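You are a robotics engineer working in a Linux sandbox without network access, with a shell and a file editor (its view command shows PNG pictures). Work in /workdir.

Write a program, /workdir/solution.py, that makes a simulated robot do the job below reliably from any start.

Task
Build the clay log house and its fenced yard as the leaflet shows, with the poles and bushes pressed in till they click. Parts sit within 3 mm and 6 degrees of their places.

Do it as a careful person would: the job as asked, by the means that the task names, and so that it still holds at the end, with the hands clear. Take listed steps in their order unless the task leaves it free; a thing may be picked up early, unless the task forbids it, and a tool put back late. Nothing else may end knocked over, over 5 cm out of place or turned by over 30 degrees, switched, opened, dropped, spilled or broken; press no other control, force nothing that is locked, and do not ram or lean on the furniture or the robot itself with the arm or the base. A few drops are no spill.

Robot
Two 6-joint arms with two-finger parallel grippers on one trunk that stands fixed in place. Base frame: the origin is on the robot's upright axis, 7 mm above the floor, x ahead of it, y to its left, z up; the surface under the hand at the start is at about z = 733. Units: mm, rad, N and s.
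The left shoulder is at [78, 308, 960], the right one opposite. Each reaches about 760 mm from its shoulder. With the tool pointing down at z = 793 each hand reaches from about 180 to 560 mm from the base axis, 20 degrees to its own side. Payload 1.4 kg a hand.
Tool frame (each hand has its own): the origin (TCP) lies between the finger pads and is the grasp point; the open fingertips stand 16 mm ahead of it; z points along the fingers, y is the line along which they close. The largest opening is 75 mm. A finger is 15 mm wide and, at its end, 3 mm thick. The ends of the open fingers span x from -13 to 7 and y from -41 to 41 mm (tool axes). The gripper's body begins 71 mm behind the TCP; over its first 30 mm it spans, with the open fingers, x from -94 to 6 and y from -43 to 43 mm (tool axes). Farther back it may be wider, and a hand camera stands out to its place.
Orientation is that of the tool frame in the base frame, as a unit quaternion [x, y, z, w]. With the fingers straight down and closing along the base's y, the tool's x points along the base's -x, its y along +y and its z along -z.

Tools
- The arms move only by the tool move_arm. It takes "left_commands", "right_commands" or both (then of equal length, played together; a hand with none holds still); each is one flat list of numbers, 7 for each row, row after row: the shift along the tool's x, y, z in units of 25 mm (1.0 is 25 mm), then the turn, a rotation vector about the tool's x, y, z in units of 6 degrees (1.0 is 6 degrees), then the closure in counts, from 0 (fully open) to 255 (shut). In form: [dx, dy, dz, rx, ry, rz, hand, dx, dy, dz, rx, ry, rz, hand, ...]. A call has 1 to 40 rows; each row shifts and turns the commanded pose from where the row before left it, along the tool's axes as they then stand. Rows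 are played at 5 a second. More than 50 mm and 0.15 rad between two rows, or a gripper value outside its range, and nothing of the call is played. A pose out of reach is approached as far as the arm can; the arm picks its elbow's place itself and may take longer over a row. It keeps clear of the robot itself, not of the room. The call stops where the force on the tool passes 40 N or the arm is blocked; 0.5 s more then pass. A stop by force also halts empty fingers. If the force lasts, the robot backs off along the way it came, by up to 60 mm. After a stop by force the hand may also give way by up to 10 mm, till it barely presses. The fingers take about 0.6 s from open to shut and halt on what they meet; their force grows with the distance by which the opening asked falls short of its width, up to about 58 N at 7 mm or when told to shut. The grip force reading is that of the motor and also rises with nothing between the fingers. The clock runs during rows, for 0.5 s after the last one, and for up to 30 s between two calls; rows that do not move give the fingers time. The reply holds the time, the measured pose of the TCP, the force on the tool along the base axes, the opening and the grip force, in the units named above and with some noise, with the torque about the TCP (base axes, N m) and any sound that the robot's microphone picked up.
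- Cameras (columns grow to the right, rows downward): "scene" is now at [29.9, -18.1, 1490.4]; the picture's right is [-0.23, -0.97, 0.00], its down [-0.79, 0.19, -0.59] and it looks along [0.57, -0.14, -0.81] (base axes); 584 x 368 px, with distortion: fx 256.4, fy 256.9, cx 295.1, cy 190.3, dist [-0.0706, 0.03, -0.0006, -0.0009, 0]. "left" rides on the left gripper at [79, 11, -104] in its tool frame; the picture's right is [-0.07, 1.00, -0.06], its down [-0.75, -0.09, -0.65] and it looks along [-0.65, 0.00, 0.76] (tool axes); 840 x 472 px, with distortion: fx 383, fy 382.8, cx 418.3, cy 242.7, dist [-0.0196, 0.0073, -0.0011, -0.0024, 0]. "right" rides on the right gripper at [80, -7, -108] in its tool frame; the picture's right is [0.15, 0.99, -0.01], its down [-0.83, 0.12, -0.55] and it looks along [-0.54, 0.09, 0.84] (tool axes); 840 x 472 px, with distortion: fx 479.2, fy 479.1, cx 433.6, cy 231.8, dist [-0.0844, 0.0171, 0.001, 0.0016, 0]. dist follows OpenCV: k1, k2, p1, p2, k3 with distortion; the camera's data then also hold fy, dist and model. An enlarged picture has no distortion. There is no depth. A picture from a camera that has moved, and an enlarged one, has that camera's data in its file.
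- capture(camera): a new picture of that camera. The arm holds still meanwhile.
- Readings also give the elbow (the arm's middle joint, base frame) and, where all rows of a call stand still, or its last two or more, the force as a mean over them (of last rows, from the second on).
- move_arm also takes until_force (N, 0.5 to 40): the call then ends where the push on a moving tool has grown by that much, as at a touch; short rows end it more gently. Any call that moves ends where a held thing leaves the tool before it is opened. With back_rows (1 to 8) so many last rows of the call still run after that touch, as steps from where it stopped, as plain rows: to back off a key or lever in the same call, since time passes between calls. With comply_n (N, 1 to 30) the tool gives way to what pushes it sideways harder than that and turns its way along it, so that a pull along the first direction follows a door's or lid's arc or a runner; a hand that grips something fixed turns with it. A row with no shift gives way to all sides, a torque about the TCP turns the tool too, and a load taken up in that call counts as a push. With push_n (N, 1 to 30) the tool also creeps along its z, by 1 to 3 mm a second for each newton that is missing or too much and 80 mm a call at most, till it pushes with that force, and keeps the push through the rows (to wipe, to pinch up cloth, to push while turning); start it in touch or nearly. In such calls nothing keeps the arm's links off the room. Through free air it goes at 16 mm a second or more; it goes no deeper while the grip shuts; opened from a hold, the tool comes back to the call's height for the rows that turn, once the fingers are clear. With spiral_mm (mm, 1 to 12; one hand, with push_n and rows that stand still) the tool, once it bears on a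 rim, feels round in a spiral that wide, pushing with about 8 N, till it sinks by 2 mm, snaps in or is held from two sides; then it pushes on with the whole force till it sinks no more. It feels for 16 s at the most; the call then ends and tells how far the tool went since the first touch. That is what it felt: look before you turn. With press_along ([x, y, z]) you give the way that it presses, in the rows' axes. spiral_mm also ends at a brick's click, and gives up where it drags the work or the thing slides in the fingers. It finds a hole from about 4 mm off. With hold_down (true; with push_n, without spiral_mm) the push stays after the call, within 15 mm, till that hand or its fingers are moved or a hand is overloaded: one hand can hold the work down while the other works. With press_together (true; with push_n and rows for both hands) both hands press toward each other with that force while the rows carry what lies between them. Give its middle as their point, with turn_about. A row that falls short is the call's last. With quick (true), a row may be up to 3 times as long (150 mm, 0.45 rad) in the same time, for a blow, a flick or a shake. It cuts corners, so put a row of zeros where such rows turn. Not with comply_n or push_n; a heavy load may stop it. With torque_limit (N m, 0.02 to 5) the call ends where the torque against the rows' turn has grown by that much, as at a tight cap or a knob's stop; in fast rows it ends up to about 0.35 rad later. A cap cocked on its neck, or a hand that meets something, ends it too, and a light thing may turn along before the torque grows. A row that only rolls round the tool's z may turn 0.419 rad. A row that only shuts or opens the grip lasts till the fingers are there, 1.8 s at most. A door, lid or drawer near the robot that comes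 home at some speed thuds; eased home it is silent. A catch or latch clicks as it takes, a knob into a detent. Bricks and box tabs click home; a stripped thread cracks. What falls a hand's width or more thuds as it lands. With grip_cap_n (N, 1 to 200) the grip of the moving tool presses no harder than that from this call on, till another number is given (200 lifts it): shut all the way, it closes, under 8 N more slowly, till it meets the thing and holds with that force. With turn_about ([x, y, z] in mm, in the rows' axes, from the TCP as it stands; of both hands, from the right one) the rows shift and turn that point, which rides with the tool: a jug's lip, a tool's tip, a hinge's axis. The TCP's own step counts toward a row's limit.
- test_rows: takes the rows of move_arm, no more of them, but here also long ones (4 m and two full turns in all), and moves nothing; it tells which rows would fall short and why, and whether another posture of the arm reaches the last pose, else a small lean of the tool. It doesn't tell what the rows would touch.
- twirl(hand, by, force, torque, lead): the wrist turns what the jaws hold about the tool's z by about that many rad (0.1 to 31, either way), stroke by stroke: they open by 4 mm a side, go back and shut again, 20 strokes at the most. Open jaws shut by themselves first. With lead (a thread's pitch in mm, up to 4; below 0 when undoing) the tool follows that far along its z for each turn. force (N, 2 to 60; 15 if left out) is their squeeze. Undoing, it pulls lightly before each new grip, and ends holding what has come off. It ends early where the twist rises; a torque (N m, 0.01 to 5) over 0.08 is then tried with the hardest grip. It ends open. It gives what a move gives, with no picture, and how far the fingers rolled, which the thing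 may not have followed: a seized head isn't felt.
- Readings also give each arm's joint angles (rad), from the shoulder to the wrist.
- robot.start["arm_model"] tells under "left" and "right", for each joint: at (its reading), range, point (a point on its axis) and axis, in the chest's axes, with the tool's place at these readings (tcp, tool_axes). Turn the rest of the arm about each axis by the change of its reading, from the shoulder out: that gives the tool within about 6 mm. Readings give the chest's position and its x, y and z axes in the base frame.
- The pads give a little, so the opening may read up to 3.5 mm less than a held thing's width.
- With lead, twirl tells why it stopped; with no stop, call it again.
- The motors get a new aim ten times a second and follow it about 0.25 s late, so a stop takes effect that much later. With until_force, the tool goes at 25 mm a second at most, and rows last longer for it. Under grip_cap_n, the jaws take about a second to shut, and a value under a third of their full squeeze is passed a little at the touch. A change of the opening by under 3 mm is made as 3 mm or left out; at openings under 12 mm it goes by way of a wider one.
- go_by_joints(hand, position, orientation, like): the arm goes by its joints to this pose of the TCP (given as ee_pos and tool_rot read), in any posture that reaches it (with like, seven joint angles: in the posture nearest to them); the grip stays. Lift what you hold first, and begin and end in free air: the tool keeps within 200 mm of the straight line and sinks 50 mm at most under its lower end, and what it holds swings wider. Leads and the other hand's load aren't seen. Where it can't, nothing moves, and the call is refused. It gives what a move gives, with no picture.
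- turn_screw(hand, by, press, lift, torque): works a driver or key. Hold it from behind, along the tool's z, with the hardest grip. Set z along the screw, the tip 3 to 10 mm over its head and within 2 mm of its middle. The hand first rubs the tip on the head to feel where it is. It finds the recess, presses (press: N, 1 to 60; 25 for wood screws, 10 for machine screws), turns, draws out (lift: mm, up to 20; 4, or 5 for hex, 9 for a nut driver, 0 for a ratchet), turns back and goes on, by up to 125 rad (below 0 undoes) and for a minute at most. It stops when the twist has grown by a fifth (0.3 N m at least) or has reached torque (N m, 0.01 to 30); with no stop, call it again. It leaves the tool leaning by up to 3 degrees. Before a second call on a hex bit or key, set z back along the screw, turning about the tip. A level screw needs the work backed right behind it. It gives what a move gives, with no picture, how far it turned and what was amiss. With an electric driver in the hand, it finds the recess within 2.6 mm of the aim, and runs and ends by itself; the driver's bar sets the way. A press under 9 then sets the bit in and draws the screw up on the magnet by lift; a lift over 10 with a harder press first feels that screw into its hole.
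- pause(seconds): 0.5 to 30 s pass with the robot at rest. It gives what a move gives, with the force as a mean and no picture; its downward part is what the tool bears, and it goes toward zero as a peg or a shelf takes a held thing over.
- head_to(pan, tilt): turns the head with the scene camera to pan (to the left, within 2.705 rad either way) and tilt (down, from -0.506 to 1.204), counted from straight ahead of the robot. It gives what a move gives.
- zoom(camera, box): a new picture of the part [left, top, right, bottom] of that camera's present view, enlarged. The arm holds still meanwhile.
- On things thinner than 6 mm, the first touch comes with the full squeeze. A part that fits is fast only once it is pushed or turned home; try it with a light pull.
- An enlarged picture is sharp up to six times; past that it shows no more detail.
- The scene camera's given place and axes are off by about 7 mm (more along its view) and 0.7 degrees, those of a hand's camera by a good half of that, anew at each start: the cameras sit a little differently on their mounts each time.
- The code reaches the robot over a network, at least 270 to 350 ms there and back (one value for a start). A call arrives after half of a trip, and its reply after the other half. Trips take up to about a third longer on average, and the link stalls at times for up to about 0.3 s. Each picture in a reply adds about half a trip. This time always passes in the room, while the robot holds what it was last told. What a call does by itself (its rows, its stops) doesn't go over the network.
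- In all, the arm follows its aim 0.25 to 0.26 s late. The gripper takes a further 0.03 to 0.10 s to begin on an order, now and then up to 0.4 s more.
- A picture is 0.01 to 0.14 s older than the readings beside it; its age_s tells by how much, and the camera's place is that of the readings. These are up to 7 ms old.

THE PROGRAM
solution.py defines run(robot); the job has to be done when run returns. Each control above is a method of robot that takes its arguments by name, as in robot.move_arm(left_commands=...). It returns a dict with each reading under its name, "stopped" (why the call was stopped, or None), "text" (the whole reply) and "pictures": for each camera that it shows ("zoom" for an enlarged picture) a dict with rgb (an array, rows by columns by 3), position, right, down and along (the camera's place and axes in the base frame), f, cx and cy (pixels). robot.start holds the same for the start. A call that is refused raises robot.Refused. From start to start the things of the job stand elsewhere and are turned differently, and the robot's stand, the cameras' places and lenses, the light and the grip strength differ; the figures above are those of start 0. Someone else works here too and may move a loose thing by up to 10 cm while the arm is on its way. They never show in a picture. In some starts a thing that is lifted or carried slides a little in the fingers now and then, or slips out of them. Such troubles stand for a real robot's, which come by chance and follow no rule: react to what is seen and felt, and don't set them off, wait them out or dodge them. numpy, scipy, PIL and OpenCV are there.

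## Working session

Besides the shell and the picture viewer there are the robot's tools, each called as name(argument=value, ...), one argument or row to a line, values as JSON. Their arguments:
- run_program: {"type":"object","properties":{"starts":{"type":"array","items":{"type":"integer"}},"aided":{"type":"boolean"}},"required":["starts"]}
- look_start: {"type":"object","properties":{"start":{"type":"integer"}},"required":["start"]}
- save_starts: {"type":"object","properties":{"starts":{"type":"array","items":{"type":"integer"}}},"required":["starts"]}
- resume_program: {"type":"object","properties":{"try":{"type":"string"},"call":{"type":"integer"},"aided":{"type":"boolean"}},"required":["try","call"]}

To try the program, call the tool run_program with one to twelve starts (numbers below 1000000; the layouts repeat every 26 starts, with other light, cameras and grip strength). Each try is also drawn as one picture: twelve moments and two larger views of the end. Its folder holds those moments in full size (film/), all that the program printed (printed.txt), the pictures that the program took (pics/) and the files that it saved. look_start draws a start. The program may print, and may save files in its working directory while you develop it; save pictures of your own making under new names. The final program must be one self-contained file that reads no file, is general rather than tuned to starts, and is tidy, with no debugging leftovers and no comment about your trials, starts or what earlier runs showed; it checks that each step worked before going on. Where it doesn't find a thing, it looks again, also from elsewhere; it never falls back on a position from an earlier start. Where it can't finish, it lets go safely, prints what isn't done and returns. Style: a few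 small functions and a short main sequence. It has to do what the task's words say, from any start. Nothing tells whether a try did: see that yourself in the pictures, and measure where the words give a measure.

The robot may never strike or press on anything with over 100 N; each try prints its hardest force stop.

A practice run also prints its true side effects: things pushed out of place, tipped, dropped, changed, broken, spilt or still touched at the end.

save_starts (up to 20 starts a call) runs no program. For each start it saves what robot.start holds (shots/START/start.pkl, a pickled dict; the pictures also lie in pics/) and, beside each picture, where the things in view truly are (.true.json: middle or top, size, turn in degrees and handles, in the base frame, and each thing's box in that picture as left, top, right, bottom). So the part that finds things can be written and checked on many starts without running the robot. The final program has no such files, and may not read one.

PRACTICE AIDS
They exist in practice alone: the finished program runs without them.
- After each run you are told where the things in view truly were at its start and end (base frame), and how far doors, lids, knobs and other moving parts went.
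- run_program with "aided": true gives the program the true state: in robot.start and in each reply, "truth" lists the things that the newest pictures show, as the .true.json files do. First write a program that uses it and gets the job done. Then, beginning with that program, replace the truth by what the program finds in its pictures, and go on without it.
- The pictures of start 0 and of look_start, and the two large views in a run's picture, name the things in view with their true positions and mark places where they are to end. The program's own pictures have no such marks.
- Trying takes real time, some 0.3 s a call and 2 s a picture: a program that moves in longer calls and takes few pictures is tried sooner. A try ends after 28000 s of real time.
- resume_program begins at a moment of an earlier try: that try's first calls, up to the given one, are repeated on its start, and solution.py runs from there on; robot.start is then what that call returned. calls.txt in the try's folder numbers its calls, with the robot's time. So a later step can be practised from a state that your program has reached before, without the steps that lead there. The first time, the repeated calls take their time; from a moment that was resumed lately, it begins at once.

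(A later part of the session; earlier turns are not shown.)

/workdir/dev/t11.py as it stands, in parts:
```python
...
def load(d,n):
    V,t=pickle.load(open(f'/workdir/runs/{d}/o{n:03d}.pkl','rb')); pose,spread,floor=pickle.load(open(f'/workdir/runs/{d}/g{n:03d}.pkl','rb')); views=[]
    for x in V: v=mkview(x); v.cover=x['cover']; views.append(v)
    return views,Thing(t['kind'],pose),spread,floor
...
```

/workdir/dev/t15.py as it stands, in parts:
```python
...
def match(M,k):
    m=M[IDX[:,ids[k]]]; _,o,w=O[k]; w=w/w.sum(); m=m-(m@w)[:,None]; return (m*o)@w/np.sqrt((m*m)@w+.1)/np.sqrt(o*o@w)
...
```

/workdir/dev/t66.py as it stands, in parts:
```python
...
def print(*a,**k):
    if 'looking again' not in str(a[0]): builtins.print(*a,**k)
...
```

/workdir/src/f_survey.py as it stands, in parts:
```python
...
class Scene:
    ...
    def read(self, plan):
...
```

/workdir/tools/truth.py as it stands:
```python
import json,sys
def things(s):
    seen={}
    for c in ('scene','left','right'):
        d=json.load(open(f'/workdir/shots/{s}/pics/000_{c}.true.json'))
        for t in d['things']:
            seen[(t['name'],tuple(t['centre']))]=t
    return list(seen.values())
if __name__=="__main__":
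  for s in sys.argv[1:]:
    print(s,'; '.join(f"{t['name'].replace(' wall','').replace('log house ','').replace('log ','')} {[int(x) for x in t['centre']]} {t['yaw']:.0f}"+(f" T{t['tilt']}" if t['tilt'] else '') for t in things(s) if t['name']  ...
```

View /workdir/runs/057_start47/s190.jpg

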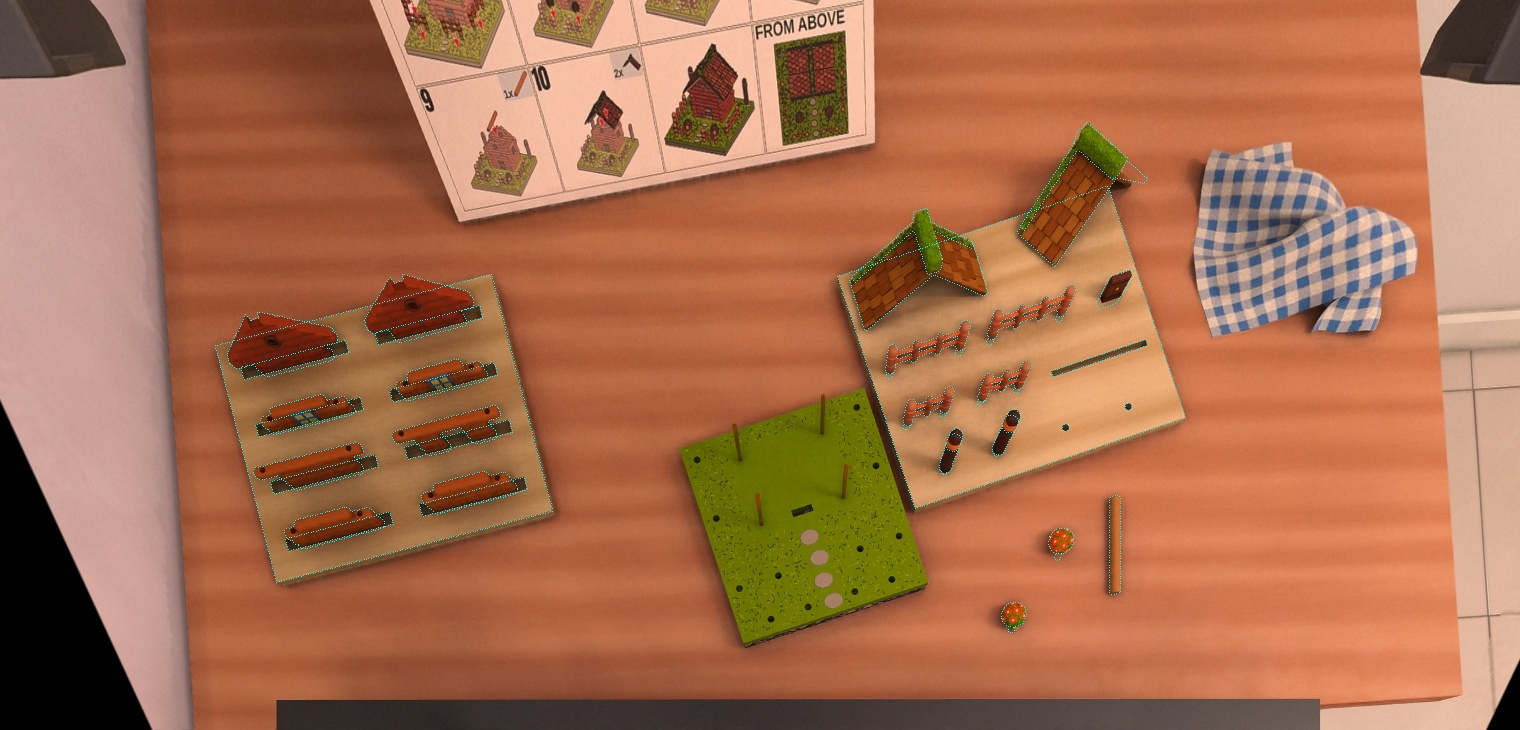

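```bash
cd /workdir && cat dev/env.py; sed -n 1,200p dev/dbg.py; python3 - <<'E'
import json,glob
for f in glob.glob('/workdir/shots/21/pics/*scene.true.json'):
    d=json.load(open(f))
    for t in (d if isinstance(d,list) else d.get('things',d)):
        print(t)
E
```

```text
import glob,pickle,time,sys,os
for f in sorted(glob.glob('/workdir/src/*.py')): exec(compile(open(f).read(),f,'exec'))
sys.path.insert(0,'/workdir/tools'); from geo import loadpics,bgr,mont
np.set_printoptions(precision=2, suppress=True, linewidth=200)
class RB:
    def __init__(s,start): s.start=start
def mkarms(s=0):
    rb=RB(pickle.load(open(f'/workdir/shots/{s}/start.pkl','rb'))); return [Hand(rb,n) for n in ('left','right')]
class Replay:
    class Refused(Exception): pass
    def __init__(s,d):
        s.D=pickle.load(open(d+'/log.pkl','rb')); s.start=s.D['start']; s.n=0
        s.files=[f for f in sorted(glob.glob(d+'/pics/*.png'),key=lambda f:int(os.path.basename(f).split('_')[0])) if not os.path.basename(f).startswith('000_')]; s.k=0
    def __getattr__(s,name):
        def call(**kw):
            n,k,r=s.D['replies'][s.n]
            if name=='go_by_joints' and n!=name: raise s.Refused()
            assert n==name,(s.n,n,name); s.n+=1
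            for p in r.get('pictures',{}).values(): p['rgb']=bgr(cv2.imread(s.files[s.k])); s.k+=1
            return r
        return call
from truth import things
KIND={'log gable':'gable','plank door':'door','ridge beam':'beam','corner pole':'pole','rose bush':'bush'}
def truthparts(s,lawn):
    th=things(s); t=[t for t in th if 'lawn' in t['name']][0]; W=lawn@inv(shift(*np.array(t['centre'])-[0,0,21])@turn('z',t['yaw'])); out=[]
    for t in th:
        k=KIND.get(t['name'],t['name'])
        if k not in SHAPES: continue
        P=np.vstack([p for v in SHAPES[k].values() for p in v]); c=(P.max(0)+P.min(0))/2
        out.append((k,W@shift(*t['centre'])@turn('z',t['yaw']-(90 if k=='roof half' else 0))@shift(*-c),t['tilt']))
    return out
def mkview(d): return View(d['rgb'],d['lens'],d['pose'])
def draw(im,view,kind,pose,col=(255,255,0),s=1):
    pts=view.project(outline(view,kind,pose,1.5/view.scale(pose[:3,3])/s*2)[0])
    for p in ((pts+.5)*s-.5).round().astype(int):
        if 0<=p[1]<im.shape[0] and 0<=p[0]<im.shape[1]: im[p[1],p[0]]=col
class O: pass
def mkscene(s):
    d=pickle.load(open(f'/workdir/dev/sc{s}.pkl','rb')); l=Lawn.__new__(Lawn); l.kind='lawn'; l.pose=d['lawn']; sc=Scene(None,[],l)
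    sc.parts=[Thing(p['kind'],p['pose']) for p in d['parts']]; sc.racks=[Thing(p['kind'],p['pose']) for p in d['racks']]
    W={0:shift(500,468,sc.height)@turn('z',-10),10:shift(500,522,sc.height),2:shift(500,570,sc.height)@turn('z',-7),8:shift(500,530,sc.height)@turn('z',-12),13:shift(500,450,sc.height)@turn('z',-13)}.get(s,d['wall'])
    sc.fixtures.append(Thing('room wall',W)); sc.paper=d['paper']; sc.plan=mkview(d['plan'])
    sc.plan.hide(all_pieces(sc.house+sc.racks)); sc.table=table_top(sc.plan); rs=np.random.RandomState(s)
    for p in sc.parts:
        if p.kind=='bush': c=(p.pose@BALL_MIDDLE)[:3,3]; p.pose=shift(*c[:2],sc.support(c))@turn('z',rs.uniform(0,360))@ball_lying()
    return sc

# ---- development hooks
import pickle, time, traceback
np.set_printoptions(precision=2, suppress=True, linewidth=200)
LOG=[]; REPLIES=[]
def P(*a):
    print(*a,file=open('dbg.txt','a'))
class Spy:
    def __init__(s,robot): s.r=robot; s.start=robot.start; s.Refused=robot.Refused; s.n=0; s.t=0
    def __getattr__(s,name):
        def call(**kw):
            r=getattr(s.r,name)(**kw); s.n+=1; s.t=r.get('time_s',s.t)
            REPLIES.append((name,kw,{k:({c:{a:b for a,b in p.items() if a!='rgb'} for c,p in v.items()} if k=='pictures' else v) for k,v in r.items()}))
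            return r
        return call
_ls=least_squares
def least_squares(f,x,**kw):
    r=_ls(f,x,**kw)
    if len(x)==34 and kw['loss']=='cauchy': P('cal',r.x,'res',np.sort(abs(f(r.x)))[-4:])
    return r
_run=run
def run(robot):
    global SPY
    SPY=Spy(robot); t0=time.time()
    try: _run(SPY)
    finally:
        pickle.dump(dict(start=dict(SPY.start),replies=REPLIES,log=LOG),open('log.pkl','wb')); print('real s',round(time.time()-t0),'cpu',round(time.process_time()))
import os
NPIC=[0]
def SOUND(r): return [l for l in r['text'].split('\n') if 'heard' in l]
def DBG(tag,*a):
    if a and isinstance(a[0],list) and a[0] and isinstance(a[0][0],View):
        views,thing=a[:2]; a=(thing.kind,)+a[2:]; NPIC[0]+=1; ims=[]
        for v in views:
            im=np.ascontiguousarray(v.rgb[...,::-1]); im[cv2.morphologyEx(v.cover,cv2.MORPH_GRADIENT,np.ones((2,2)))>0]=(255,0,255)
            for p in v.project(outline(v,thing.kind,thing.pose,3/v.scale(thing.pose[:3,3]))[0]).round().astype(int):
                if 0<=p[1]<im.shape[0] and 0<=p[0]<im.shape[1]: im[p[1],p[0]]=(255,255,0)
            ims.append(im)
        cv2.imwrite(f'o{NPIC[0]:03d}.jpg',np.hstack(ims),[cv2.IMWRITE_JPEG_QUALITY,93])
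        pickle.dump(([dict(rgb=v.rgb,lens=v.lens,pose=v.pose,cover=v.cover) for v in views],thing.__dict__),open(f'o{NPIC[0]:03d}.pkl','wb')); tag+=f' #{NPIC[0]}'
    P(f'[{SPY.n} {SPY.t:.0f}s]',tag,*[np.round(x,1) if isinstance(x,np.ndarray) else round(x,2) if isinstance(x,float) else x for x in a])
class _Pk(pickle.Pickler):
    def persistent_id(s,o):
        if isinstance(o,Spy): return 'robot'
        if isinstance(o,type) and globals().get(o.__name__) is o and o.__module__==Spy.__module__: return o.__name__
class _Un(pickle.Unpickler):
    def persistent_load(s,k): return SPY if k=='robot' else globals()[k]
T0=time.time(); LIMIT=9000
def CKPT(*state):
    state[0].plan.__dict__.pop('colours',0)
    _Pk(open(f'ck{SPY.n}.pkl','wb')).dump(state); P('ckpt',SPY.n)
    if time.time()-T0>LIMIT: raise SystemError('time limit')
def RESTORE(robot):
    SPY.n=RESUME[1]; SPY.start=pickle.load(open(f'/workdir/runs/{RESUME[0]}/log.pkl','rb'))['start']; st=_Un(open(f'/workdir/runs/{RESUME[0]}/ck{RESUME[1]}.pkl','rb')).load()
    if len(st[0].fixtures)==3: st[0].fixtures.insert(2,Thing('neck',np.eye(4)))
    st[0].hands=st[1]; st[0].setbacks=0; st[1][0].clicks=st[1][1].clicks=0; st[0].__dict__.setdefault('latest',None); st[0].__dict__.setdefault('phantoms',[])
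    return st
KINDS={'log gable':'gable','plank door':'door','ridge beam':'beam','corner pole':'pole','rose bush':'bush'}
STATE={}
def TRUE(thing):
    """truth minus estimate, in the part's axes"""
    sc=STATE.get('scene'); lawn=part=None
    pts=np.vstack(pieces_of(thing.kind,np.eye(4))); c=apply(thing.pose,(pts.max(0)+pts.min(0))/2)
    for n,kw,r in REPLIES[::-1]:
        lawn=next((t for t in r.get('truth') or [] if 'lawn' in t['name']),None)
        if lawn: break
    if not lawn or not sc: return ''
    W=sc.lawn.pose@inv(shift(*np.array(lawn['centre'])-[0,0,21])@turn('z',lawn['yaw']))
    o=[(apply(W,t['centre'])-c,t) for t in REPLIES[-1][2].get('truth') or [] if KINDS.get(t['name'],t['name'])==thing.kind]
    if not o: return ''
    d,t=min(o,key=lambda e:norm(e[0])); yaw=(t['yaw']+heading(W[:,0])-heading(thing.pose[:,0])+45)%90-45
    return f"true{np.round(d@thing.pose[:3,:3],1)} yaw {yaw:.0f} tilt {t['tilt']}/{np.degrees(np.arccos(min(1,thing.pose[2,2]))):.0f}"
def LOCATED(views,part,spread,floor,found,score,options):
    DBG('located',views,found,score,untwist(inv(part.pose)@found.pose),' '.join(f'{s:.2f}' for s,_ in options),TRUE(found))
    pickle.dump((part.pose,spread,floor),open(f'g{NPIC[0]:03d}.pkl','wb'))
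def TROUBLE(t):
    DBG('TROUBLE',repr(t),' < '.join(f.name for f in traceback.extract_tb(t.__traceback__)[:0:-1]),'|',REPLIES[-1][2]['text'][:300].replace('\n',' / ') if REPLIES and REPLIES[-1][2].get('stopped') else '')
def SURVEYED(sc):
    STATE['scene']=sc; v=sc.plan; im=np.ascontiguousarray(v.rgb[...,::-1])
    for t in sc.parts+sc.racks:
        for p in v.project(outline(v,t.kind,t.pose,2.5)[0]).round().astype(int):
            if 0<=p[1]<im.shape[0] and 0<=p[0]<im.shape[1]: im[p[1],p[0]]=(255,255,0)
    cv2.imwrite(f's{SPY.n}.jpg',im); DBG('surveyed; missing',sc.missing,'wall',untwist(sc.fixtures[-1].pose)[[1,5]])
    pickle.dump(dict(plan=dict(rgb=v.rgb,lens=v.lens,pose=v.pose),lawn=sc.lawn.pose,built=sc.built),open(f's{SPY.n}.pkl','wb'))
TRIES=8
def SOUGHT(hand,views,part,fallen,score,found):
    sc=hand.scene; f=found or fallen
    DBG('sought',[hand.screened(v,f,part) for v in views],f,score,untwist(f.pose),TRUE(f))
    pickle.dump(dict(part=part.pose,fallen=fallen.pose,things=[t.__dict__ if t is not sc.lawn else dict(kind='lawn',pose=t.pose) for t in sc.things if t is not part]),open(f'k{NPIC[0]:03d}.pkl','wb'))
_LOC=LOCATED
def LOCATED(*a):
    if not any(f.name=='seek' for f in traceback.extract_stack()): _LOC(*a)
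# deliberate drops
DROPS=os.path.exists('/workdir/dev/drops.txt') and dict(l.strip().split(':') for l in open('/workdir/dev/drops.txt') if ':' in l) or {}
_ins=Fitting.insert
def _dropping(self):
    h=self.hand; sc=h.scene; done=sc.__dict__.setdefault('dropped',[])
    if self.kind in DROPS and self.kind not in done:
        done.append(self.kind); rs=np.random.RandomState(int(abs(h.pose[0,3])*100)); lo,hi=0,rs.choice([0,.6])
        if rs.rand()<.5: return _ins(self)
        goal=h.holding(shift(z=ENTRIES[self.kind][0]+30)@self.seat); f=rs.uniform(lo,hi); mid=nudged(h.pose,f*difference(goal,h.pose)); mid[2,3]=max(mid[2,3],sc.height+110)
        while h.room(h.inverse(mid),Obstacles(sc.things),h.other.bulk())<15 and mid[2,3]<1000: mid[2,3]+=10
        h.travel(mid) if hi else h.slide(shift(z=-12)@h.pose); h.opening=h.width+10; h.play([h.aim]); h.opening=0; h.play([h.aim]); DBG('DROPPED',self.kind,f,mid[:3,3])
        raise Trouble('the held thing left the tool')
    return _ins(self)
Fitting.insert=_dropping

_rel=Fitting.release
def _release(self):
    _rel(self); DBG('SEAT',self.kind,TRUE(Thing(self.kind,self.seat)))
Fitting.release=_release

def SCOUTED(sc,v):
    im=np.ascontiguousarray(v.rgb[...,::-1]); im[cv2.morphologyEx(v.cover,cv2.MORPH_GRADIENT,np.ones((2,2)))>0]=(255,0,255)
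    for t in sc.parts: cv2.circle(im,tuple(int(k) for k in v.project(t.middle)),20,(255,255,0))
    cv2.imwrite(f'h{SPY.n}.jpg',im)
{'name': 'log house lawn', 'centre': [558.0, 90.0, 778.0], 'size': [190.0, 200.0, 78.0], 'yaw': -76.0, 'tilt': 0, 'foot_top_z': [739.0, 817.0], 'box': [238, 98, 304, 165]}
{'name': 'lower side wall', 'centre': [376.0, 464.0, 762.0], 'size': [86.0, 11.0, 36.0], 'yaw': 104.0, 'tilt': 0, 'foot_top_z': [744.0, 780.0], 'box': [114, 163, 148, 173]}
{'name': 'lower side wall', 'centre': [409.0, 333.0, 762.0], 'size': [86.0, 11.0, 36.0], 'yaw': 104.0, 'tilt': 0, 'foot_top_z': [744.0, 780.0], 'box': [163, 158, 194, 168]}
{'name': 'doorway wall', 'centre': [465.0, 347.0, 762.0], 'size': [104.0, 11.0, 36.0], 'yaw': -76.0, 'tilt': 0, 'foot_top_z': [744.0, 780.0], 'box': [160, 140, 192, 151]}
{'name': 'plain end wall', 'centre': [432.0, 479.0, 762.0], 'size': [104.0, 11.0, 36.0], 'yaw': -76.0, 'tilt': 0, 'foot_top_z': [744.0, 780.0], 'box': [113, 145, 149, 156]}
{'name': 'window wall', 'centre': [488.0, 493.0, 757.0], 'size': [86.0, 11.0, 27.0], 'yaw': 104.0, 'tilt': 0, 'foot_top_z': [744.0, 771.0], 'box': [121, 131, 151, 140]}
{'name': 'window wall', 'centre': [521.0, 361.0, 757.0], 'size': [86.0, 11.0, 27.0], 'yaw': 104.0, 'tilt': 0, 'foot_top_z': [744.0, 771.0], 'box': [166, 127, 192, 136]}
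{'name': 'log gable', 'centre': [545.0, 507.0, 776.0], 'size': [104.0, 11.0, 63.0], 'yaw': 104.0, 'tilt': 0, 'foot_top_z': [744.0, 807.0], 'box': [119, 110, 153, 125]}
{'name': 'log gable', 'centre': [578.0, 375.0, 776.0], 'size': [104.0, 11.0, 63.0], 'yaw': 104.0, 'tilt': 0, 'foot_top_z': [744.0, 807.0], 'box': [163, 105, 197, 121]}
{'name': 'plank door', 'centre': [583.0, -306.0, 761.0], 'size': [20.0, 6.0, 34.0], 'yaw': 109.0, 'tilt': 0, 'foot_top_z': [744.0, 778.0], 'box': [394, 131, 404, 139]}
{'name': 'ridge beam', 'centre': [410.0, -92.0, 755.0], 'size': [95.0, 10.0, 10.0], 'yaw': 123.0, 'tilt': 90, 'foot_top_z': [738.0, 771.0], 'box': [311, 170, 341, 189]}
{'name': 'roof half', 'centre': [590.0, -117.0, 784.0], 'size': [126.0, 50.0, 63.0], 'yaw': 106.0, 'tilt': 0, 'foot_top_z': [752.0, 815.0], 'box': [315, 110, 358, 138]}
{'name': 'roof half', 'centre': [676.0, -274.0, 777.0], 'size': [126.0, 50.0, 63.0], 'yaw': 138.0, 'tilt': 6, 'foot_top_z': [739.0, 815.0], 'box': [367, 96, 401, 128]}
{'name': 'long fence', 'centre': [522.0, -123.0, 764.0], 'size': [82.0, 10.0, 39.0], 'yaw': 109.0, 'tilt': 0, 'foot_top_z': [745.0, 784.0], 'box': [324, 139, 352, 151]}
{'name': 'long fence', 'centre': [555.0, -222.0, 764.0], 'size': [82.0, 10.0, 39.0], 'yaw': 109.0, 'tilt': 0, 'foot_top_z': [745.0, 784.0], 'box': [358, 133, 386, 145]}
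{'name': 'short fence', 'centre': [465.0, -124.0, 764.0], 'size': [48.0, 10.0, 39.0], 'yaw': 109.0, 'tilt': 0, 'foot_top_z': [745.0, 784.0], 'box': [330, 157, 347, 166]}
```

```bash
cd /workdir && cat src/d_outlines.py src/b_parts.py
```

```text
# ---------------------------------------------------------------- finding shapes by their outlines
# Below the height called foot, along its own z, a shape is hidden in a slot or a hole.

WHOLE = -100


def outline(view, kind, pose, spacing, foot=WHOLE):
    """Points along a shape's outline in a picture, with their outward directions there and their stuff."""
    stuffs = np.array([k for k, pieces in enumerate(SHAPES[kind].values()) for _ in pieces])
    scale, points, normals, owners, hulls = view.scale(pose[:3, 3]), [], [], [], []
    for owner, corners in enumerate(pieces_of(kind, pose)):
        pixels = view.project(corners)
        order = cv2.convexHull(pixels.astype(np.float32), returnPoints=False).ravel()
        sides = pixels[np.roll(order, -1)] - pixels[order]
        run = np.cumsum([0, *norm(sides, axis=1)])
        share, side = np.modf(np.interp(np.arange(1e-3, run[-1], spacing * scale), run, range(len(run))))
        side, outward = side.astype(int), unit(sides[:, ::-1] * (1, -1))
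        start, end = corners[order[side]], corners[np.roll(order, -1)[side]]
        points.append(start + share[:, None] * (end - start))
        normals.append(outward[side])
        owners += [owner] * len(side)
        hulls.append((outward, (outward * pixels[order]).sum(1)))
    points, normals, owners = np.vstack(points), np.vstack(normals), np.array(owners)
    beside, free = view.project(points) + 0.8 * scale * normals, apply(inv(pose), points)[:, 2] > foot
    for owner, (outward, levels) in enumerate(hulls):
        free &= ((beside @ outward.T - levels).max(1) > 0.1 * scale) | (stuffs[owners] > stuffs[owner])
    return points[free], normals[free], stuffs[owners[free]]


@lru_cache(4)
def edge_field(view, shrink, pixel):
    """The direction of the edge at each pixel of the shrunken picture, as a vector at the doubled angle."""
    colours = blur(cv2.resize(view.colours, None, fx=shrink, fy=shrink, interpolation=cv2.INTER_AREA), 0.6)
    down, right = np.gradient(colours, pixel, axis=(0, 1))
    field = np.dstack([(right ** 2 - down ** 2).sum(2), 2 * (right * down).sum(2)])
    field /= (right ** 2 + down ** 2).sum(2, keepdims=True) + 0.018 ** 2
    return field.astype(np.float32)


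def sweep(view, kind, poses, reach, pixel, foot=WHOLE):
    """Slides the outline from each pose by up to so many mm; gives for each the best score, with its pose."""
    shrink = 1 / pixel / view.scale(poses[0][:3, 3])
    field, steps, found = edge_field(view, shrink, pixel).copy(), int(reach / pixel) + 1, []
    field[cv2.resize(view.cover, field.shape[1::-1]) > 0] = 0
    for pose in poses:
        points, normals, _ = outline(view, kind, pose, pixel, foot)
        pixels = (view.project(points) * shrink + (shrink - 1) / 2).round().astype(int)
        low, size = pixels.min(0), np.ptp(pixels, axis=0) + 1
        template = np.zeros((size[1], size[0], 2), np.float32)
        np.add.at(template, tuple((pixels - low).T[::-1]), np.c_[normals ** 2 @ (1, -1), 2 * normals.prod(1)])
        start = np.clip(low - steps, -size // 2, field.shape[1::-1])
        span = np.maximum(np.minimum(low + steps, field.shape[1::-1] - size // 2) - start, 2) + size
        window = cv2.warpAffine(field, np.c_[np.eye(2), -start], span.tolist(), flags=cv2.INTER_NEAREST)
        scores = cv2.matchTemplate(window, template, cv2.TM_CCORR) / len(points)
        sight = points.mean(0) - view.pose[:3, 3]
        ray = view.ray(view.project(points.mean(0)) + (start + summit(scores) - low) / shrink)
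        found.append((scores.max(), shift(*ray * (sight[2] / ray[2] if ray[2] < -0.3 else norm(sight)) - sight) @ pose))
    return found


def best_first(options):
    return sorted(options, key=lambda option: -option[0])


def search(view, kind, poses, reach, pixel=1.5, foot=WHOLE):
    return best_first(sweep(view, kind, poses, reach, pixel, foot))


def edges_near(view, kind, pose, foot, reach):
    """For each point of the visible outline, how far outside it the shape's colour ends, and how clearly."""
    scale = view.scale(pose[:3, 3])
    points, normals, stuffs = outline(view, kind, pose, 1.2, foot)
    pixels = view.project(points)
    free = sample(view.cover, pixels + normals * scale, 1) == 0
    points, normals, stuffs, pixels = points[free], normals[free], stuffs[free], pixels[free]
    if len(points) == 0:
        return points, normals, np.zeros(0), np.zeros(0)
    step = max(0.2, 0.5 / scale)
    count = int(reach / step) + 5
    offsets = step * np.arange(-count, count + 1)
    profiles = sample(view.colours, pixels[:, None] + scale * offsets[:, None] * normals[:, None])
    unlike = np.zeros(profiles.shape[:2])
    for stuff in set(stuffs):
        own = profiles[stuffs == stuff]
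        inner = own[:, abs(offsets + 1.5).argmin()]
        tones = np.array_split(inner[inner[:, 0].argsort()], 3 if list(SHAPES[kind])[stuff] == 'roses' else 1)
        unlike[stuffs == stuff] = np.min([norm(own - np.median(tone, 0), axis=2) for tone in tones if len(tone)], 0)
    rise = unlike[:, 5:-1] - unlike[:, 1:-5]
    before, top, after = rise[:, :-2], rise[:, 1:-1].clip(0), rise[:, 2:]
    clear = (top >= np.maximum(before, after)) * top / (top + 0.08) / (1 + (unlike[:, :-8] / 0.4) ** 2)
    best = np.arange(len(points)), (clear / (1 + (offsets[4:-4] / reach) ** 2)).argmax(1)
    return points, normals, offsets[4:-4][best[1]] + step * vertex(before[best], top[best], after[best]), clear[best]


def fit(views, kind, guess, spread, foot=WHOLE):
    """The pose that best suits the pictures and a guess with this spread, and how much of the outline shows."""
    pose, firmness = guess, np.diag(1.0 / np.square(spread))
    for reach in (4, 3, 2, 1.5):
        slopes, offsets, clear = [], [], []
        for view in views:
            points, normals, gaps, strengths = edges_near(view, kind, pose, foot, reach)
            own = apply(inv(pose), points)
            moves = [view.project(apply(pose @ twist(0.01 * axis), own)) - view.project(points) for axis in np.eye(6)]
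            slopes.append((moves * normals).sum(2).T / 0.01 / view.scale(pose[:3, 3]))
            offsets.append(gaps)
            clear.append(strengths)
        slopes, offsets, clear = np.vstack(slopes), np.concatenate(offsets), np.concatenate(clear)
        change, pull = np.zeros(6), firmness @ untwist(inv(pose) @ guess)
        for slack in reach * np.array([1, 0.5, 0.35, 0.35]):
            weighted = slopes.T * clear / (1 + ((offsets - slopes @ change) / slack) ** 2) ** 2 * 2
            change = np.linalg.solve(weighted @ slopes + firmness, weighted @ offsets + pull)
        pose = pose @ twist(change)
    return (clear * (abs(offsets - slopes @ change) < 1)).sum() / (len(clear) + 10), pose


def rose_hearts(view, middle, reach=28):
    """The pixels of the pale dots amid red that show within so many mm of a point, the clearest first."""
    scale, angles = view.scale(middle), np.radians(np.arange(0, 360, 30))
    pale = blur(np.log(view.rgb[..., 2] + 20.0), 0.6 * scale)
    dots = pale - blur(pale, 1.5 * scale)
    peaks = np.argwhere(((dots == cv2.dilate(dots, np.ones((9, 9)))) & (dots > 0.06))[1:-1, 1:-1])[:, ::-1] + 1
    found = []
    for column, row in peaks[norm(peaks - view.project(middle), axis=1) < reach * scale]:
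        petals = (column, row) + 1.9 * scale * np.c_[np.cos(angles), np.sin(angles)]
        redder = np.percentile(sample(view.colours, petals)[:, 0], 70) - view.colours[row, column, 0]
        darker = pale[row, column] - np.percentile(sample(pale, petals), 70)
        if redder > 0.35 and darker > 0.15:
            found.append((redder * darker, summit(dots[row - 1:row + 2, column - 1:column + 2]) + (column - 1, row - 1)))
    return np.array([pixel for _, pixel in best_first(found)]).reshape(-1, 2)


def bush_in(view, guess, spread):
    """How well a bush shows near a guess, and its pose by the pattern of its roses."""
    def pairing(ball):
        """For each rose the nearest heart, how far off that is, and how well the rose should show."""
        gaps = norm(view.project(apply(ball, ROSES))[:, None] - hearts, axis=2) / scale
        frontal = unit(ROSES) @ unit(apply(inv(ball), view.pose[:3, 3]))
        return hearts[gaps.argmin(1)], gaps.min(1), (2.5 * frontal - 0.75).clip(0, 1)

    def misfits(change):
        ball = rough @ twist(change)
        misses = (view.project(apply(ball, ROSES)) - nearest).T / scale * shown * (gaps < 0.8)
        return np.r_[misses.ravel() / 0.06, (ball[:3, 3] - middle) / spread]

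    middle = (guess @ BALL_MIDDLE)[:3, 3]
    scale, hearts, options = view.scale(middle), rose_hearts(view, middle)[:9], [(0, guess)]
    triples = [three for three in map(np.array, permutations(hearts, 3)) if np.ptp(three, axis=0).max() < 13 * scale]
    for three, corners in product(triples, ([0, 1, 3], [1, 2, 3], [2, 3, 4])):
        for turned, shifted in zip(*cv2.solveP3P(ROSES[corners], three, view.lens, None, cv2.SOLVEPNP_AP3P)[1:]):
            ball = view.pose @ twist(np.r_[shifted, np.degrees(turned)].ravel())
            if norm(ball[:3, 3] - middle) < 40:
                _, gaps, shown = pairing(ball)
                options.append((shown @ np.interp(gaps, (0, 1), (0.1, -0.05)), ball))
    score, rough = best_first(options)[0]
    if score < 0.2:
        return 0, guess
    nearest, gaps, shown = pairing(rough)
    pose = rough @ twist(least_squares(misfits, np.zeros(6), loss='soft_l1', f_scale=2).x)
    axis = np.cross(guess[:3, 2], pose[:3, 2])
    tilt = unit(axis) * np.degrees(np.arctan2(norm(axis), guess[:3, 2] @ pose[:3, 2]))
    return score, nudged(guess @ BALL_MIDDLE, np.r_[pose[:3, 3] - middle, tilt]) @ inv(BALL_MIDDLE)

# ---------------------------------------------------------------- the parts
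# A shape is a list of convex pieces, each given by its corner points. A part's x runs along it, its y through it
# and its z upward, from the middle of the face on which it sits.

def rod(start, end, radius, cap, flat=1.0):
    """A bar along x or z with rounded ends; flat narrows it across y."""
    start, end = np.array(start, float), np.array(end, float)
    along, angles = unit(end - start), np.radians(np.arange(0, 360, 22.5))
    ring = radius * (np.outer(np.cos(angles), (0, 1, 0)) + flat * np.outer(np.sin(angles), np.cross(along, (0, 1, 0))))
    return np.vstack([tip + sign * along * cap * inset + ring * (1 - cap / radius * lack)
                      for tip, sign in ((start, 1), (end, -1)) for inset, lack in ((0, 0.8), (0.3, 0.27), (0.85, 0))])


def block(xs, ys, zs):
    return np.array(list(product(xs, ys, zs)), float)


def prism(outline, half):
    return np.array([(x, y, z) for x, z in outline for y in (-half, half)], float)


def logs(start, end, *courses):
    return [rod((start, 0, 9 * k + 4.5), (end, 0, 9 * k + 4.5), 5.5, 3.8, 0.85) for k in courses]


def peg(x, length):
    return rod((x, 0, -length), (x, 0, 2), 3, 1.8)


def fence(half, pickets):
    return ([rod((x, 0, 0), (x, 0, 31), 4.5, 3) for x in (-half, half)]
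            + [rod((x, 0, 3.5), (x, 0, 27.5), 3.2, 2.8) for x in pickets]
            + [rod((-half, 0, z), (half, 0, z), 1.8, 1) for z in (10.5, 21.5)])


def gable_top():
    return ([prism([(side * 52, 27), (side * 5.5, 62.5), (side * 5.5, 27)], 5.1) for side in (-1, 1)]
            + [block((-6, 6), (-5, 5), (27, 56))])


def roof_slopes():
    outline = np.array([(60.6, 0), (63, 3.3), (0, 51), (0, 45.7)])
    return [prism(outline * (side, 1), 25)[:, [1, 0, 2]] for side in (-1, 1)]


def roof_moss():
    outline = np.array([(59, 6), (60.5, 8), (5, 49.5), (5, 46.5)])
    verges = [prism(outline * (side, 1), 2.5)[:, [1, 0, 2]] + (22.5, 0, 0) for side in (-1, 1)]
    return [np.vstack([block((-25, 25), (-6, 6), (48, 60)), block((-23, 23), (-4, 4), (62.3,))]), *verges]


def directions(count):
    """Unit vectors, spread evenly from straight up to straight down."""
    up, around = np.linspace(1, -1, count), 2.39996 * np.arange(count)
    return np.c_[np.sqrt(1 - up ** 2) * np.cos(around), np.sqrt(1 - up ** 2) * np.sin(around), up]


def patch(x, y, half_x, half_y):
    return block((x - half_x, x + half_x), (y - half_y, y + half_y), (RACK_TOP,))


RACK_TOP, LAWN_THICKNESS = 14, 18
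HALVES = {'lawn': (95, 100), 'wall rack': (140, 120), 'yard rack': (140, 120)}
BALL_MIDDLE = shift(z=10.8)
ROSES = np.array([apply(turn('z', 30 * k) @ turn('y', slope), (0, 0, 11.38))
                  for k, slope in enumerate([0] + [47.3, 88.6] * 6)])
SLOTS = list(product((-68, 68), (-87, -29, 29, 87)))
WALLS = ('lower side wall', 'window wall', 'plain end wall', 'doorway wall', 'gable')
SHAPES = {  # pieces by their stuff; later ones show in front of earlier ones
    'lower side wall': {'clay': logs(-43, 43, 0, 1, 2) + logs(-27, 27, 3)},
    'window wall': {'clay': logs(-43, 43, 0, 1) + logs(-27, 27, 2)},
    'plain end wall': {'clay': logs(-36, 36, 0, 1, 2) + logs(-52, 52, 3)},
    'doorway wall': {'clay': logs(-36, -11, 0, 1, 2) + logs(11, 36, 0, 1, 2) + logs(-52, 52, 3)},
    'gable': {'clay': logs(-36, 36, 0, 1) + logs(-52, 52, 2) + gable_top()},
    'door': {'dark': [block((-10, 10), (-3, 3), (-8, 26))]},
    'short fence': {'wood': [peg(-19, 8), peg(19, 8)], 'fence': fence(19, [0])},
    'long fence': {'wood': [peg(-36, 8), peg(36, 8)], 'fence': fence(36, [-12, 12])},
    'pole': {'wood': [peg(0, 7)], 'dark': [rod((0, 0, 0), (0, 0, 42), 6, 2.5), rod((0, 0, 40), (0, 0, 60), 6, 4)],
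             'fence': [rod((0, 0, 41.5), (0, 0, 48.5), 6.7, 1)]},
    'bush': {'wood': [peg(0, 7)], 'roses': [apply(BALL_MIDDLE, 11.7 * directions(200))]},
    'beam': {'timber': [rod((-47.5, 0, 5), (47.5, 0, 5), 5, 1)]},
    'roof half': {'tile': roof_slopes(), 'moss': roof_moss()},
    'wall rack': {'wood': [patch(0, 0, 140, 120)], 'dark': [patch(x, y, 53, 6.2) for x, y in SLOTS]},
    'yard rack': {'wood': [patch(0, 0, 140, 120)],
                  'dark': [patch(78.5, -37.5, 49, 3), patch(25.5, -91.5, 3, 3), patch(90.5, -91.5, 3, 3)]},
    'lawn': {'moss': [block((-95, 95), (-100, 100), (-LAWN_THICKNESS, 0))]},
    'dowel': {'wood': [rod((0, 0, 0), (0, 0, 60), 2, 2)]},
    'table': {'wood': [block((0, 1000), (-900, 900), (-300, 0))]},
    'trunk': {'dark': [block((-100, 165), (-415, 415), (700, 897))]},
    'neck': {'dark': [block((-100, 60), (-70, 70), (897, 1500))]},
    'room wall': {'paint': [block((-700, 700), (0, 500), (-500, 900))]},
}
SHAPES['upturned bush'] = dict(reversed(SHAPES['bush'].items()))
TONES = {  # least and most redness and brightness, beside the lawn's
    'clay': ((0.7, -0.35), (1.3, 0)), 'fence': ((0.55, -0.2), (1.1, 0.3)), 'dark': ((0.45, -0.6), (1, -0.15)),
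    'wood': ((0.35, -0.05), (0.75, 0.3)), 'tile': ((0.45, -0.3), (1, 0.1)), 'moss': ((-0.2, -0.2), (0.15, 0.1)),
    'timber': ((0.45, -0.08), (0.75, 0.3)), 'roses': ((0, -0.2), (1.1, 0.15))}
SEATS = {  # where parts stand in the racks
    'wall rack': [(WALLS, shift(x, y, 5)) for x, y in SLOTS],
    'yard rack': [((kind,), shift(x, y, RACK_TOP)) for kind, xs, y in (
        ('long fence', (-85, 20), 15.5), ('door', (108,), 15.5), ('short fence', (-102, -24.5), -39),
        ('pole', (-99, -44), -91.5)) for x in xs],
}


def pair(x, y, z=0, yaw=0):
    return [shift(side * x, y, z) @ turn('z', yaw) for side in (-1, 1)]


STEPS = [  # the leaflet's steps: each part with its place on the lawn
    [('lower side wall', place) for place in pair(42, 38, 0, 90)],
    [('door', shift(0, 5))],
    [('doorway wall', shift(0, 5)), ('plain end wall', shift(0, 71))],
    [('short fence', place) for place in pair(43, -86)] + [('long fence', place) for place in pair(82, -12, 0, 90)],
    [('bush', place) for place in pair(42, -48)] + [('pole', place) for place in pair(82, 84)],
    [('window wall', place) for place in pair(42, 38, 36, 90)],
    [('gable', shift(0, y, 36)) for y in (5, 71)],
    [('beam', shift(0, 38, 92) @ turn('z', 90))],
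    [('roof half', shift(0, 38 + side * 25.7, 57) @ turn('z', side * 90)) for side in (-1, 1)],
]
KIT = [kind for step in STEPS for kind, _ in step]
STANDING = {  # what stays up on a flat top, with the turns in which to look for it
    'roof half': range(0, 360, 8), **dict.fromkeys(WALLS, range(0, 180, 4)), 'beam': range(0, 180, 3), 'bush': [0]}
FALLEN = {  # the pitches and rolls in which a part comes to rest on a flat top
    **dict.fromkeys(KIT, ((0, 90),)), **dict.fromkeys(('door', *WALLS), ((0, 0), (0, 90))),
    'roof half': ((0, 0), (-90, 0), (90, 0), (0, -137), (0, 137)), 'pole': ((90, 0),), 'beam': ((0, 0),), 'bush': ((51, 0),)}


def ball_lying(tilt=51):
    """The pose of a bush on the ground; at the least tilt its peg touches too."""
    return shift(z=12) @ turn('y', tilt) @ inv(BALL_MIDDLE)


def pieces_of(kind, pose):
    return [apply(pose, piece) for pieces in SHAPES[kind].values() for piece in pieces]


@lru_cache(None)
def marks(kind):
    """Points spread over a part."""
    points = np.hstack([np.linspace(piece, piece.mean(0), 6) for piece in pieces_of(kind, np.eye(4))]).reshape(-1, 3)
    chosen, distances = [], 1000 - points[:, 2]
    while distances.max() > 9:
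        chosen.append(points[distances.argmax()])
        distances = np.minimum(distances, norm(points - chosen[-1], axis=1))
    return np.array(chosen)


def grounded(kind, pose):
    """The pose, shifted so that the part touches the ground with its middle over the origin."""
    return shift(*-apply(pose, marks(kind).mean(0))[:2], -np.vstack(pieces_of(kind, pose))[:, 2].min()) @ pose


def attitudes(kind, tilts, step):
    """Poses of a part on the ground at these pitches and rolls, turned all round."""
    rests = [grounded(kind, turn('y', pitch) @ turn('x', roll)) for pitch, roll in tilts]
    return [turn('z', yaw) @ rest for rest in rests for yaw in range(0, 360, 45 if kind == 'bush' else step)]


class Thing:
    misses = 0  # how often the fingers have shut on nothing where it seemed to be

    def __init__(self, kind, pose):
        self.kind, self.pose = kind, pose

    @property
    def pieces(self):
        return pieces_of(self.kind, self.pose)

    @property
    def points(self):
        return apply(self.pose, marks(self.kind))

    @property
    def middle(self):
        return self.points.mean(0)


def all_pieces(things):
    return [piece for thing in things for piece in thing.pieces]
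```

```bash
cd /workdir && python3 - <<'E'
import glob,re
rows=[]
for f in sorted(glob.glob('runs/05[0-7]*/dbg.txt')+glob.glob('runs/04[0-9]*/dbg.txt')):
    L=open(f).read().split('\n')
    for i,l in enumerate(L[:-3]):
        m=re.match(r'\[(\d+) .*located #(\d+) roof half ([\d.]+) (\[.*?\])',l); m2=re.match(r'\[(\d+) .*located #(\d+) roof half ([\d.]+)',L[i+1])
        if m and m2 and m[1]==m2[1]:
            g=next((x for x in L[i+2:i+5] if 'gripped' in x or 'TROUBLE' in x),'')
            rows.append((max(float(m[3]),float(m2[3])),f.split('/')[1],m[2],m[3],m2[3],re.sub(' +',' ',m[4]),re.sub(' +',' ',g)[:80]))
rows.sort()
print(len(rows))
for r in rows[:32]: print(*r[1:])
import numpy as np
print(np.percentile([r[0] for r in rows],[5,10,25,50,75]))
E
```

```text
104
057_start47 71 0.22 0.12 [ 9.3 -11.1 2.6 2.9 3.5 -1.1] [899 1372s] gripped [ 5.3 0.1 11.6 0.3 -2.3 0.1] 0.0
051_start107 1 0.25 0.13 [ 2.1 0.7 -1.9 -1.4 -0.1 0.2] [74 132s] gripped [ 0.2 -0.4 1.4 -0. -0.1 -0.1] 50.4
050_start79 1 0.26 0.16 [-11.4 1.6 -5.6 4.6 0.2 0.5] [110 180s] gripped [ 0.5 0.7 0.8 -0. -0.1 -0.1] 49.0
057_start48 83 0.27 0.28 [ 3.7 -1.1 -1.3 -1.5 0.3 -1.3] [1062 1533s] gripped [-0.5 0.6 -2.9 0. 0.2 -0.1] 49.8
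057_start48 28 0.33 0.13 [ -2.9 4.4 -10.4 -1.2 -2.8 0.6] [384 596s] gripped [ 0.9 -1.8 3.4 -0.5 -0.4 -0. ] 11.5
051_start21 63 0.34 0.2 [ 5.6 -1.1 2. -0. 1.6 -1.4] [876 1370s] gripped [-1.8 0.7 -1.4 -0. 0.2 0.1] 10.9
051_start25 1 0.34 0.17 [-3.8 1.9 -5.7 2.2 -2.1 1.4] [71 124s] gripped [ 0.9 0.6 1.5 -0.2 -0.2 -0. ] 48.8
057_start141 62 0.34 0.18 [ 8.7 -3.3 -1.3 1.8 -5.2 -2. ] [811 1204s] gripped [ 0. -0.3 -1.3 -0.1 -0.2 0.1] 11.5
057_start48 85 0.34 0.12 [ 1.4 5.7 -5.9 -1. -1.6 -6.4] [1080 1559s] gripped [-1.2 -0.1 -1.1 -0.1 0.1 -0. ] 11.2
051_start104 70 0.35 0.13 [ 3.6 -0.7 -1. -0.4 -2.1 -0.2] [843 1243s] gripped [-0.8 0. 0.3 0.1 0.5 0. ] 11.1
051_start107 66 0.35 0.21 [ 8.6 -3.2 -2.1 1.5 -4.1 -0.7] [871 1386s] gripped [-1.3 -0.2 -1.5 0.3 0.2 0.1] 11.1
051_start21 70 0.35 0.08 [-0.4 -9.1 -2.7 3.5 0.3 4. ] [928 1447s] gripped [-0.7 1.5 -4.5 -0. 0.5 0.2] 11.2
050_start81 1 0.36 0.14 [ 2.7 -5.9 -2.6 -1.2 -1.8 -1.7] [73 125s] gripped [-0.1 -0.7 -0.9 0.1 0.1 -0.1] 49.1
051_start104 10 0.36 0.1 [ 2.3 -3.5 -1.9 -2.1 -1.1 -0.9] [215 347s] gripped [-1.6 -0.1 -0.6 -0.2 0.3 0.1] 11.1
051_start117 61 0.37 0.09 [-7. -1.3 -1.4 -1.8 2.2 -3.6] [756 1116s] gripped [-1.7 -0. -1.3 -0. 0.3 0.1] 12.0
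051_start21 65 0.37 0.16 [-4.2 1.5 -4.4 -0.1 -2.7 0.5] [892 1395s] gripped [-1. -0.1 -1.2 -0.1 0.1 0.1] 10.9
057_start133 1 0.37 0.12 [ 1.8 -3.9 -0.6 -0.6 -2.1 -1.5] [73 122s] gripped [ 0. 1.2 0.6 0. -0.3 0.1] 49.2
051_start104 72 0.38 0.09 [-1.4 3.2 -0.5 0.7 3. -1.6] [858 1266s] gripped [ 0.6 0.2 -0.4 0.1 -0. -0.2] 11.2
051_start115 65 0.38 0.11 [-2.4 4.8 -2.8 -0.6 -0.4 1.2] [843 1271s] gripped [-0.9 -0.4 -0.1 -0. 0.4 -0.1] 11.2
051_start22 17 0.38 0.22 [ 7.6 -1.6 -2.7 -3.1 -1.8 -3.9] [335 620s] gripped [ 1.6 -1.1 -0. -0.2 -0.5 -0.1] 11.2
057_start133 64 0.38 0.21 [ 6.6 -1.1 -2.6 1.9 -3.6 -0.3] [808 1167s] gripped [-0.8 0.3 0.7 -0.2 0.1 0. ] 11.1
050_start79 83 0.39 0.09 [-8.5 0.2 0. -1.6 2.5 0.3] [1183 1978s] gripped [ 0.1 -0.4 0.3 0.2 0.2 0. ] 11.0
051_start115 1 0.39 0.14 [ 4.2 6.4 -1.8 2. -2.4 0.3] [73 126s] gripped [-0.5 0.4 0.7 -0.2 0.2 -0.1] 48.6
051_start118 67 0.39 0.11 [-1.5 1.3 0. -1.3 2.3 -0.9] [845 1290s] gripped [ 0.6 0. -1. -0. -0.2 0. ] 11.2
051_start22 15 0.39 0.09 [-1.9 -4.9 -1.8 -0.5 2.7 -2.3] [314 592s] gripped [0.3 1.4 0.3 0. 0.2 0.1] 11.2
057_start141 6 0.39 0.19 [ 0.5 -0.3 2.3 0.1 0.9 1.1] [158 246s] gripped [-0.9 0.2 0.3 0.1 0.2 -0.2] 11.5
057_start47 65 0.39 0.25 [ 1.1 -3.1 -3.9 0.7 -1. -1. ] [846 1294s] gripped [ 1.6 1.4 1.1 -0.1 -0.1 0.1] 11.3
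050_start85 3 0.4 0.18 [-1.9 4.6 -2.2 3.4 -2.5 0.5] [148 228s] gripped [ 2.8 -2.3 0.4 -0.5 -0.5 -0.1] 48.9
051_start25 68 0.4 0.2 [-4.7 -4.8 -3.8 -1.3 0.8 0.5] [796 1220s] gripped [-0.5 1.1 0. 0.2 0.1 0.1] 11.0
057_start130 84 0.4 0.11 [-2.6 -1.4 2.4 1.2 3.2 1.1] [962 1404s] gripped [-1.2 0.4 -2.2 0.4 0.3 -0.3] 11.2
057_start149 60 0.4 0.21 [ 7.8 -4. -2.5 1. -4.9 -0.2] [786 1219s] gripped [-0.2 -0.5 1.3 0.1 -0.1 -0. ] 11.2
057_start48 79 0.4 0.14 [-1.4 0.6 -0.1 -0.3 -0.9 -1. ] [1032 1491s] gripped [-0.9 0.5 0.7 -0.1 0.3 -0. ] 11.2
[0.34 0.35 0.39 0.43 0.48]
```

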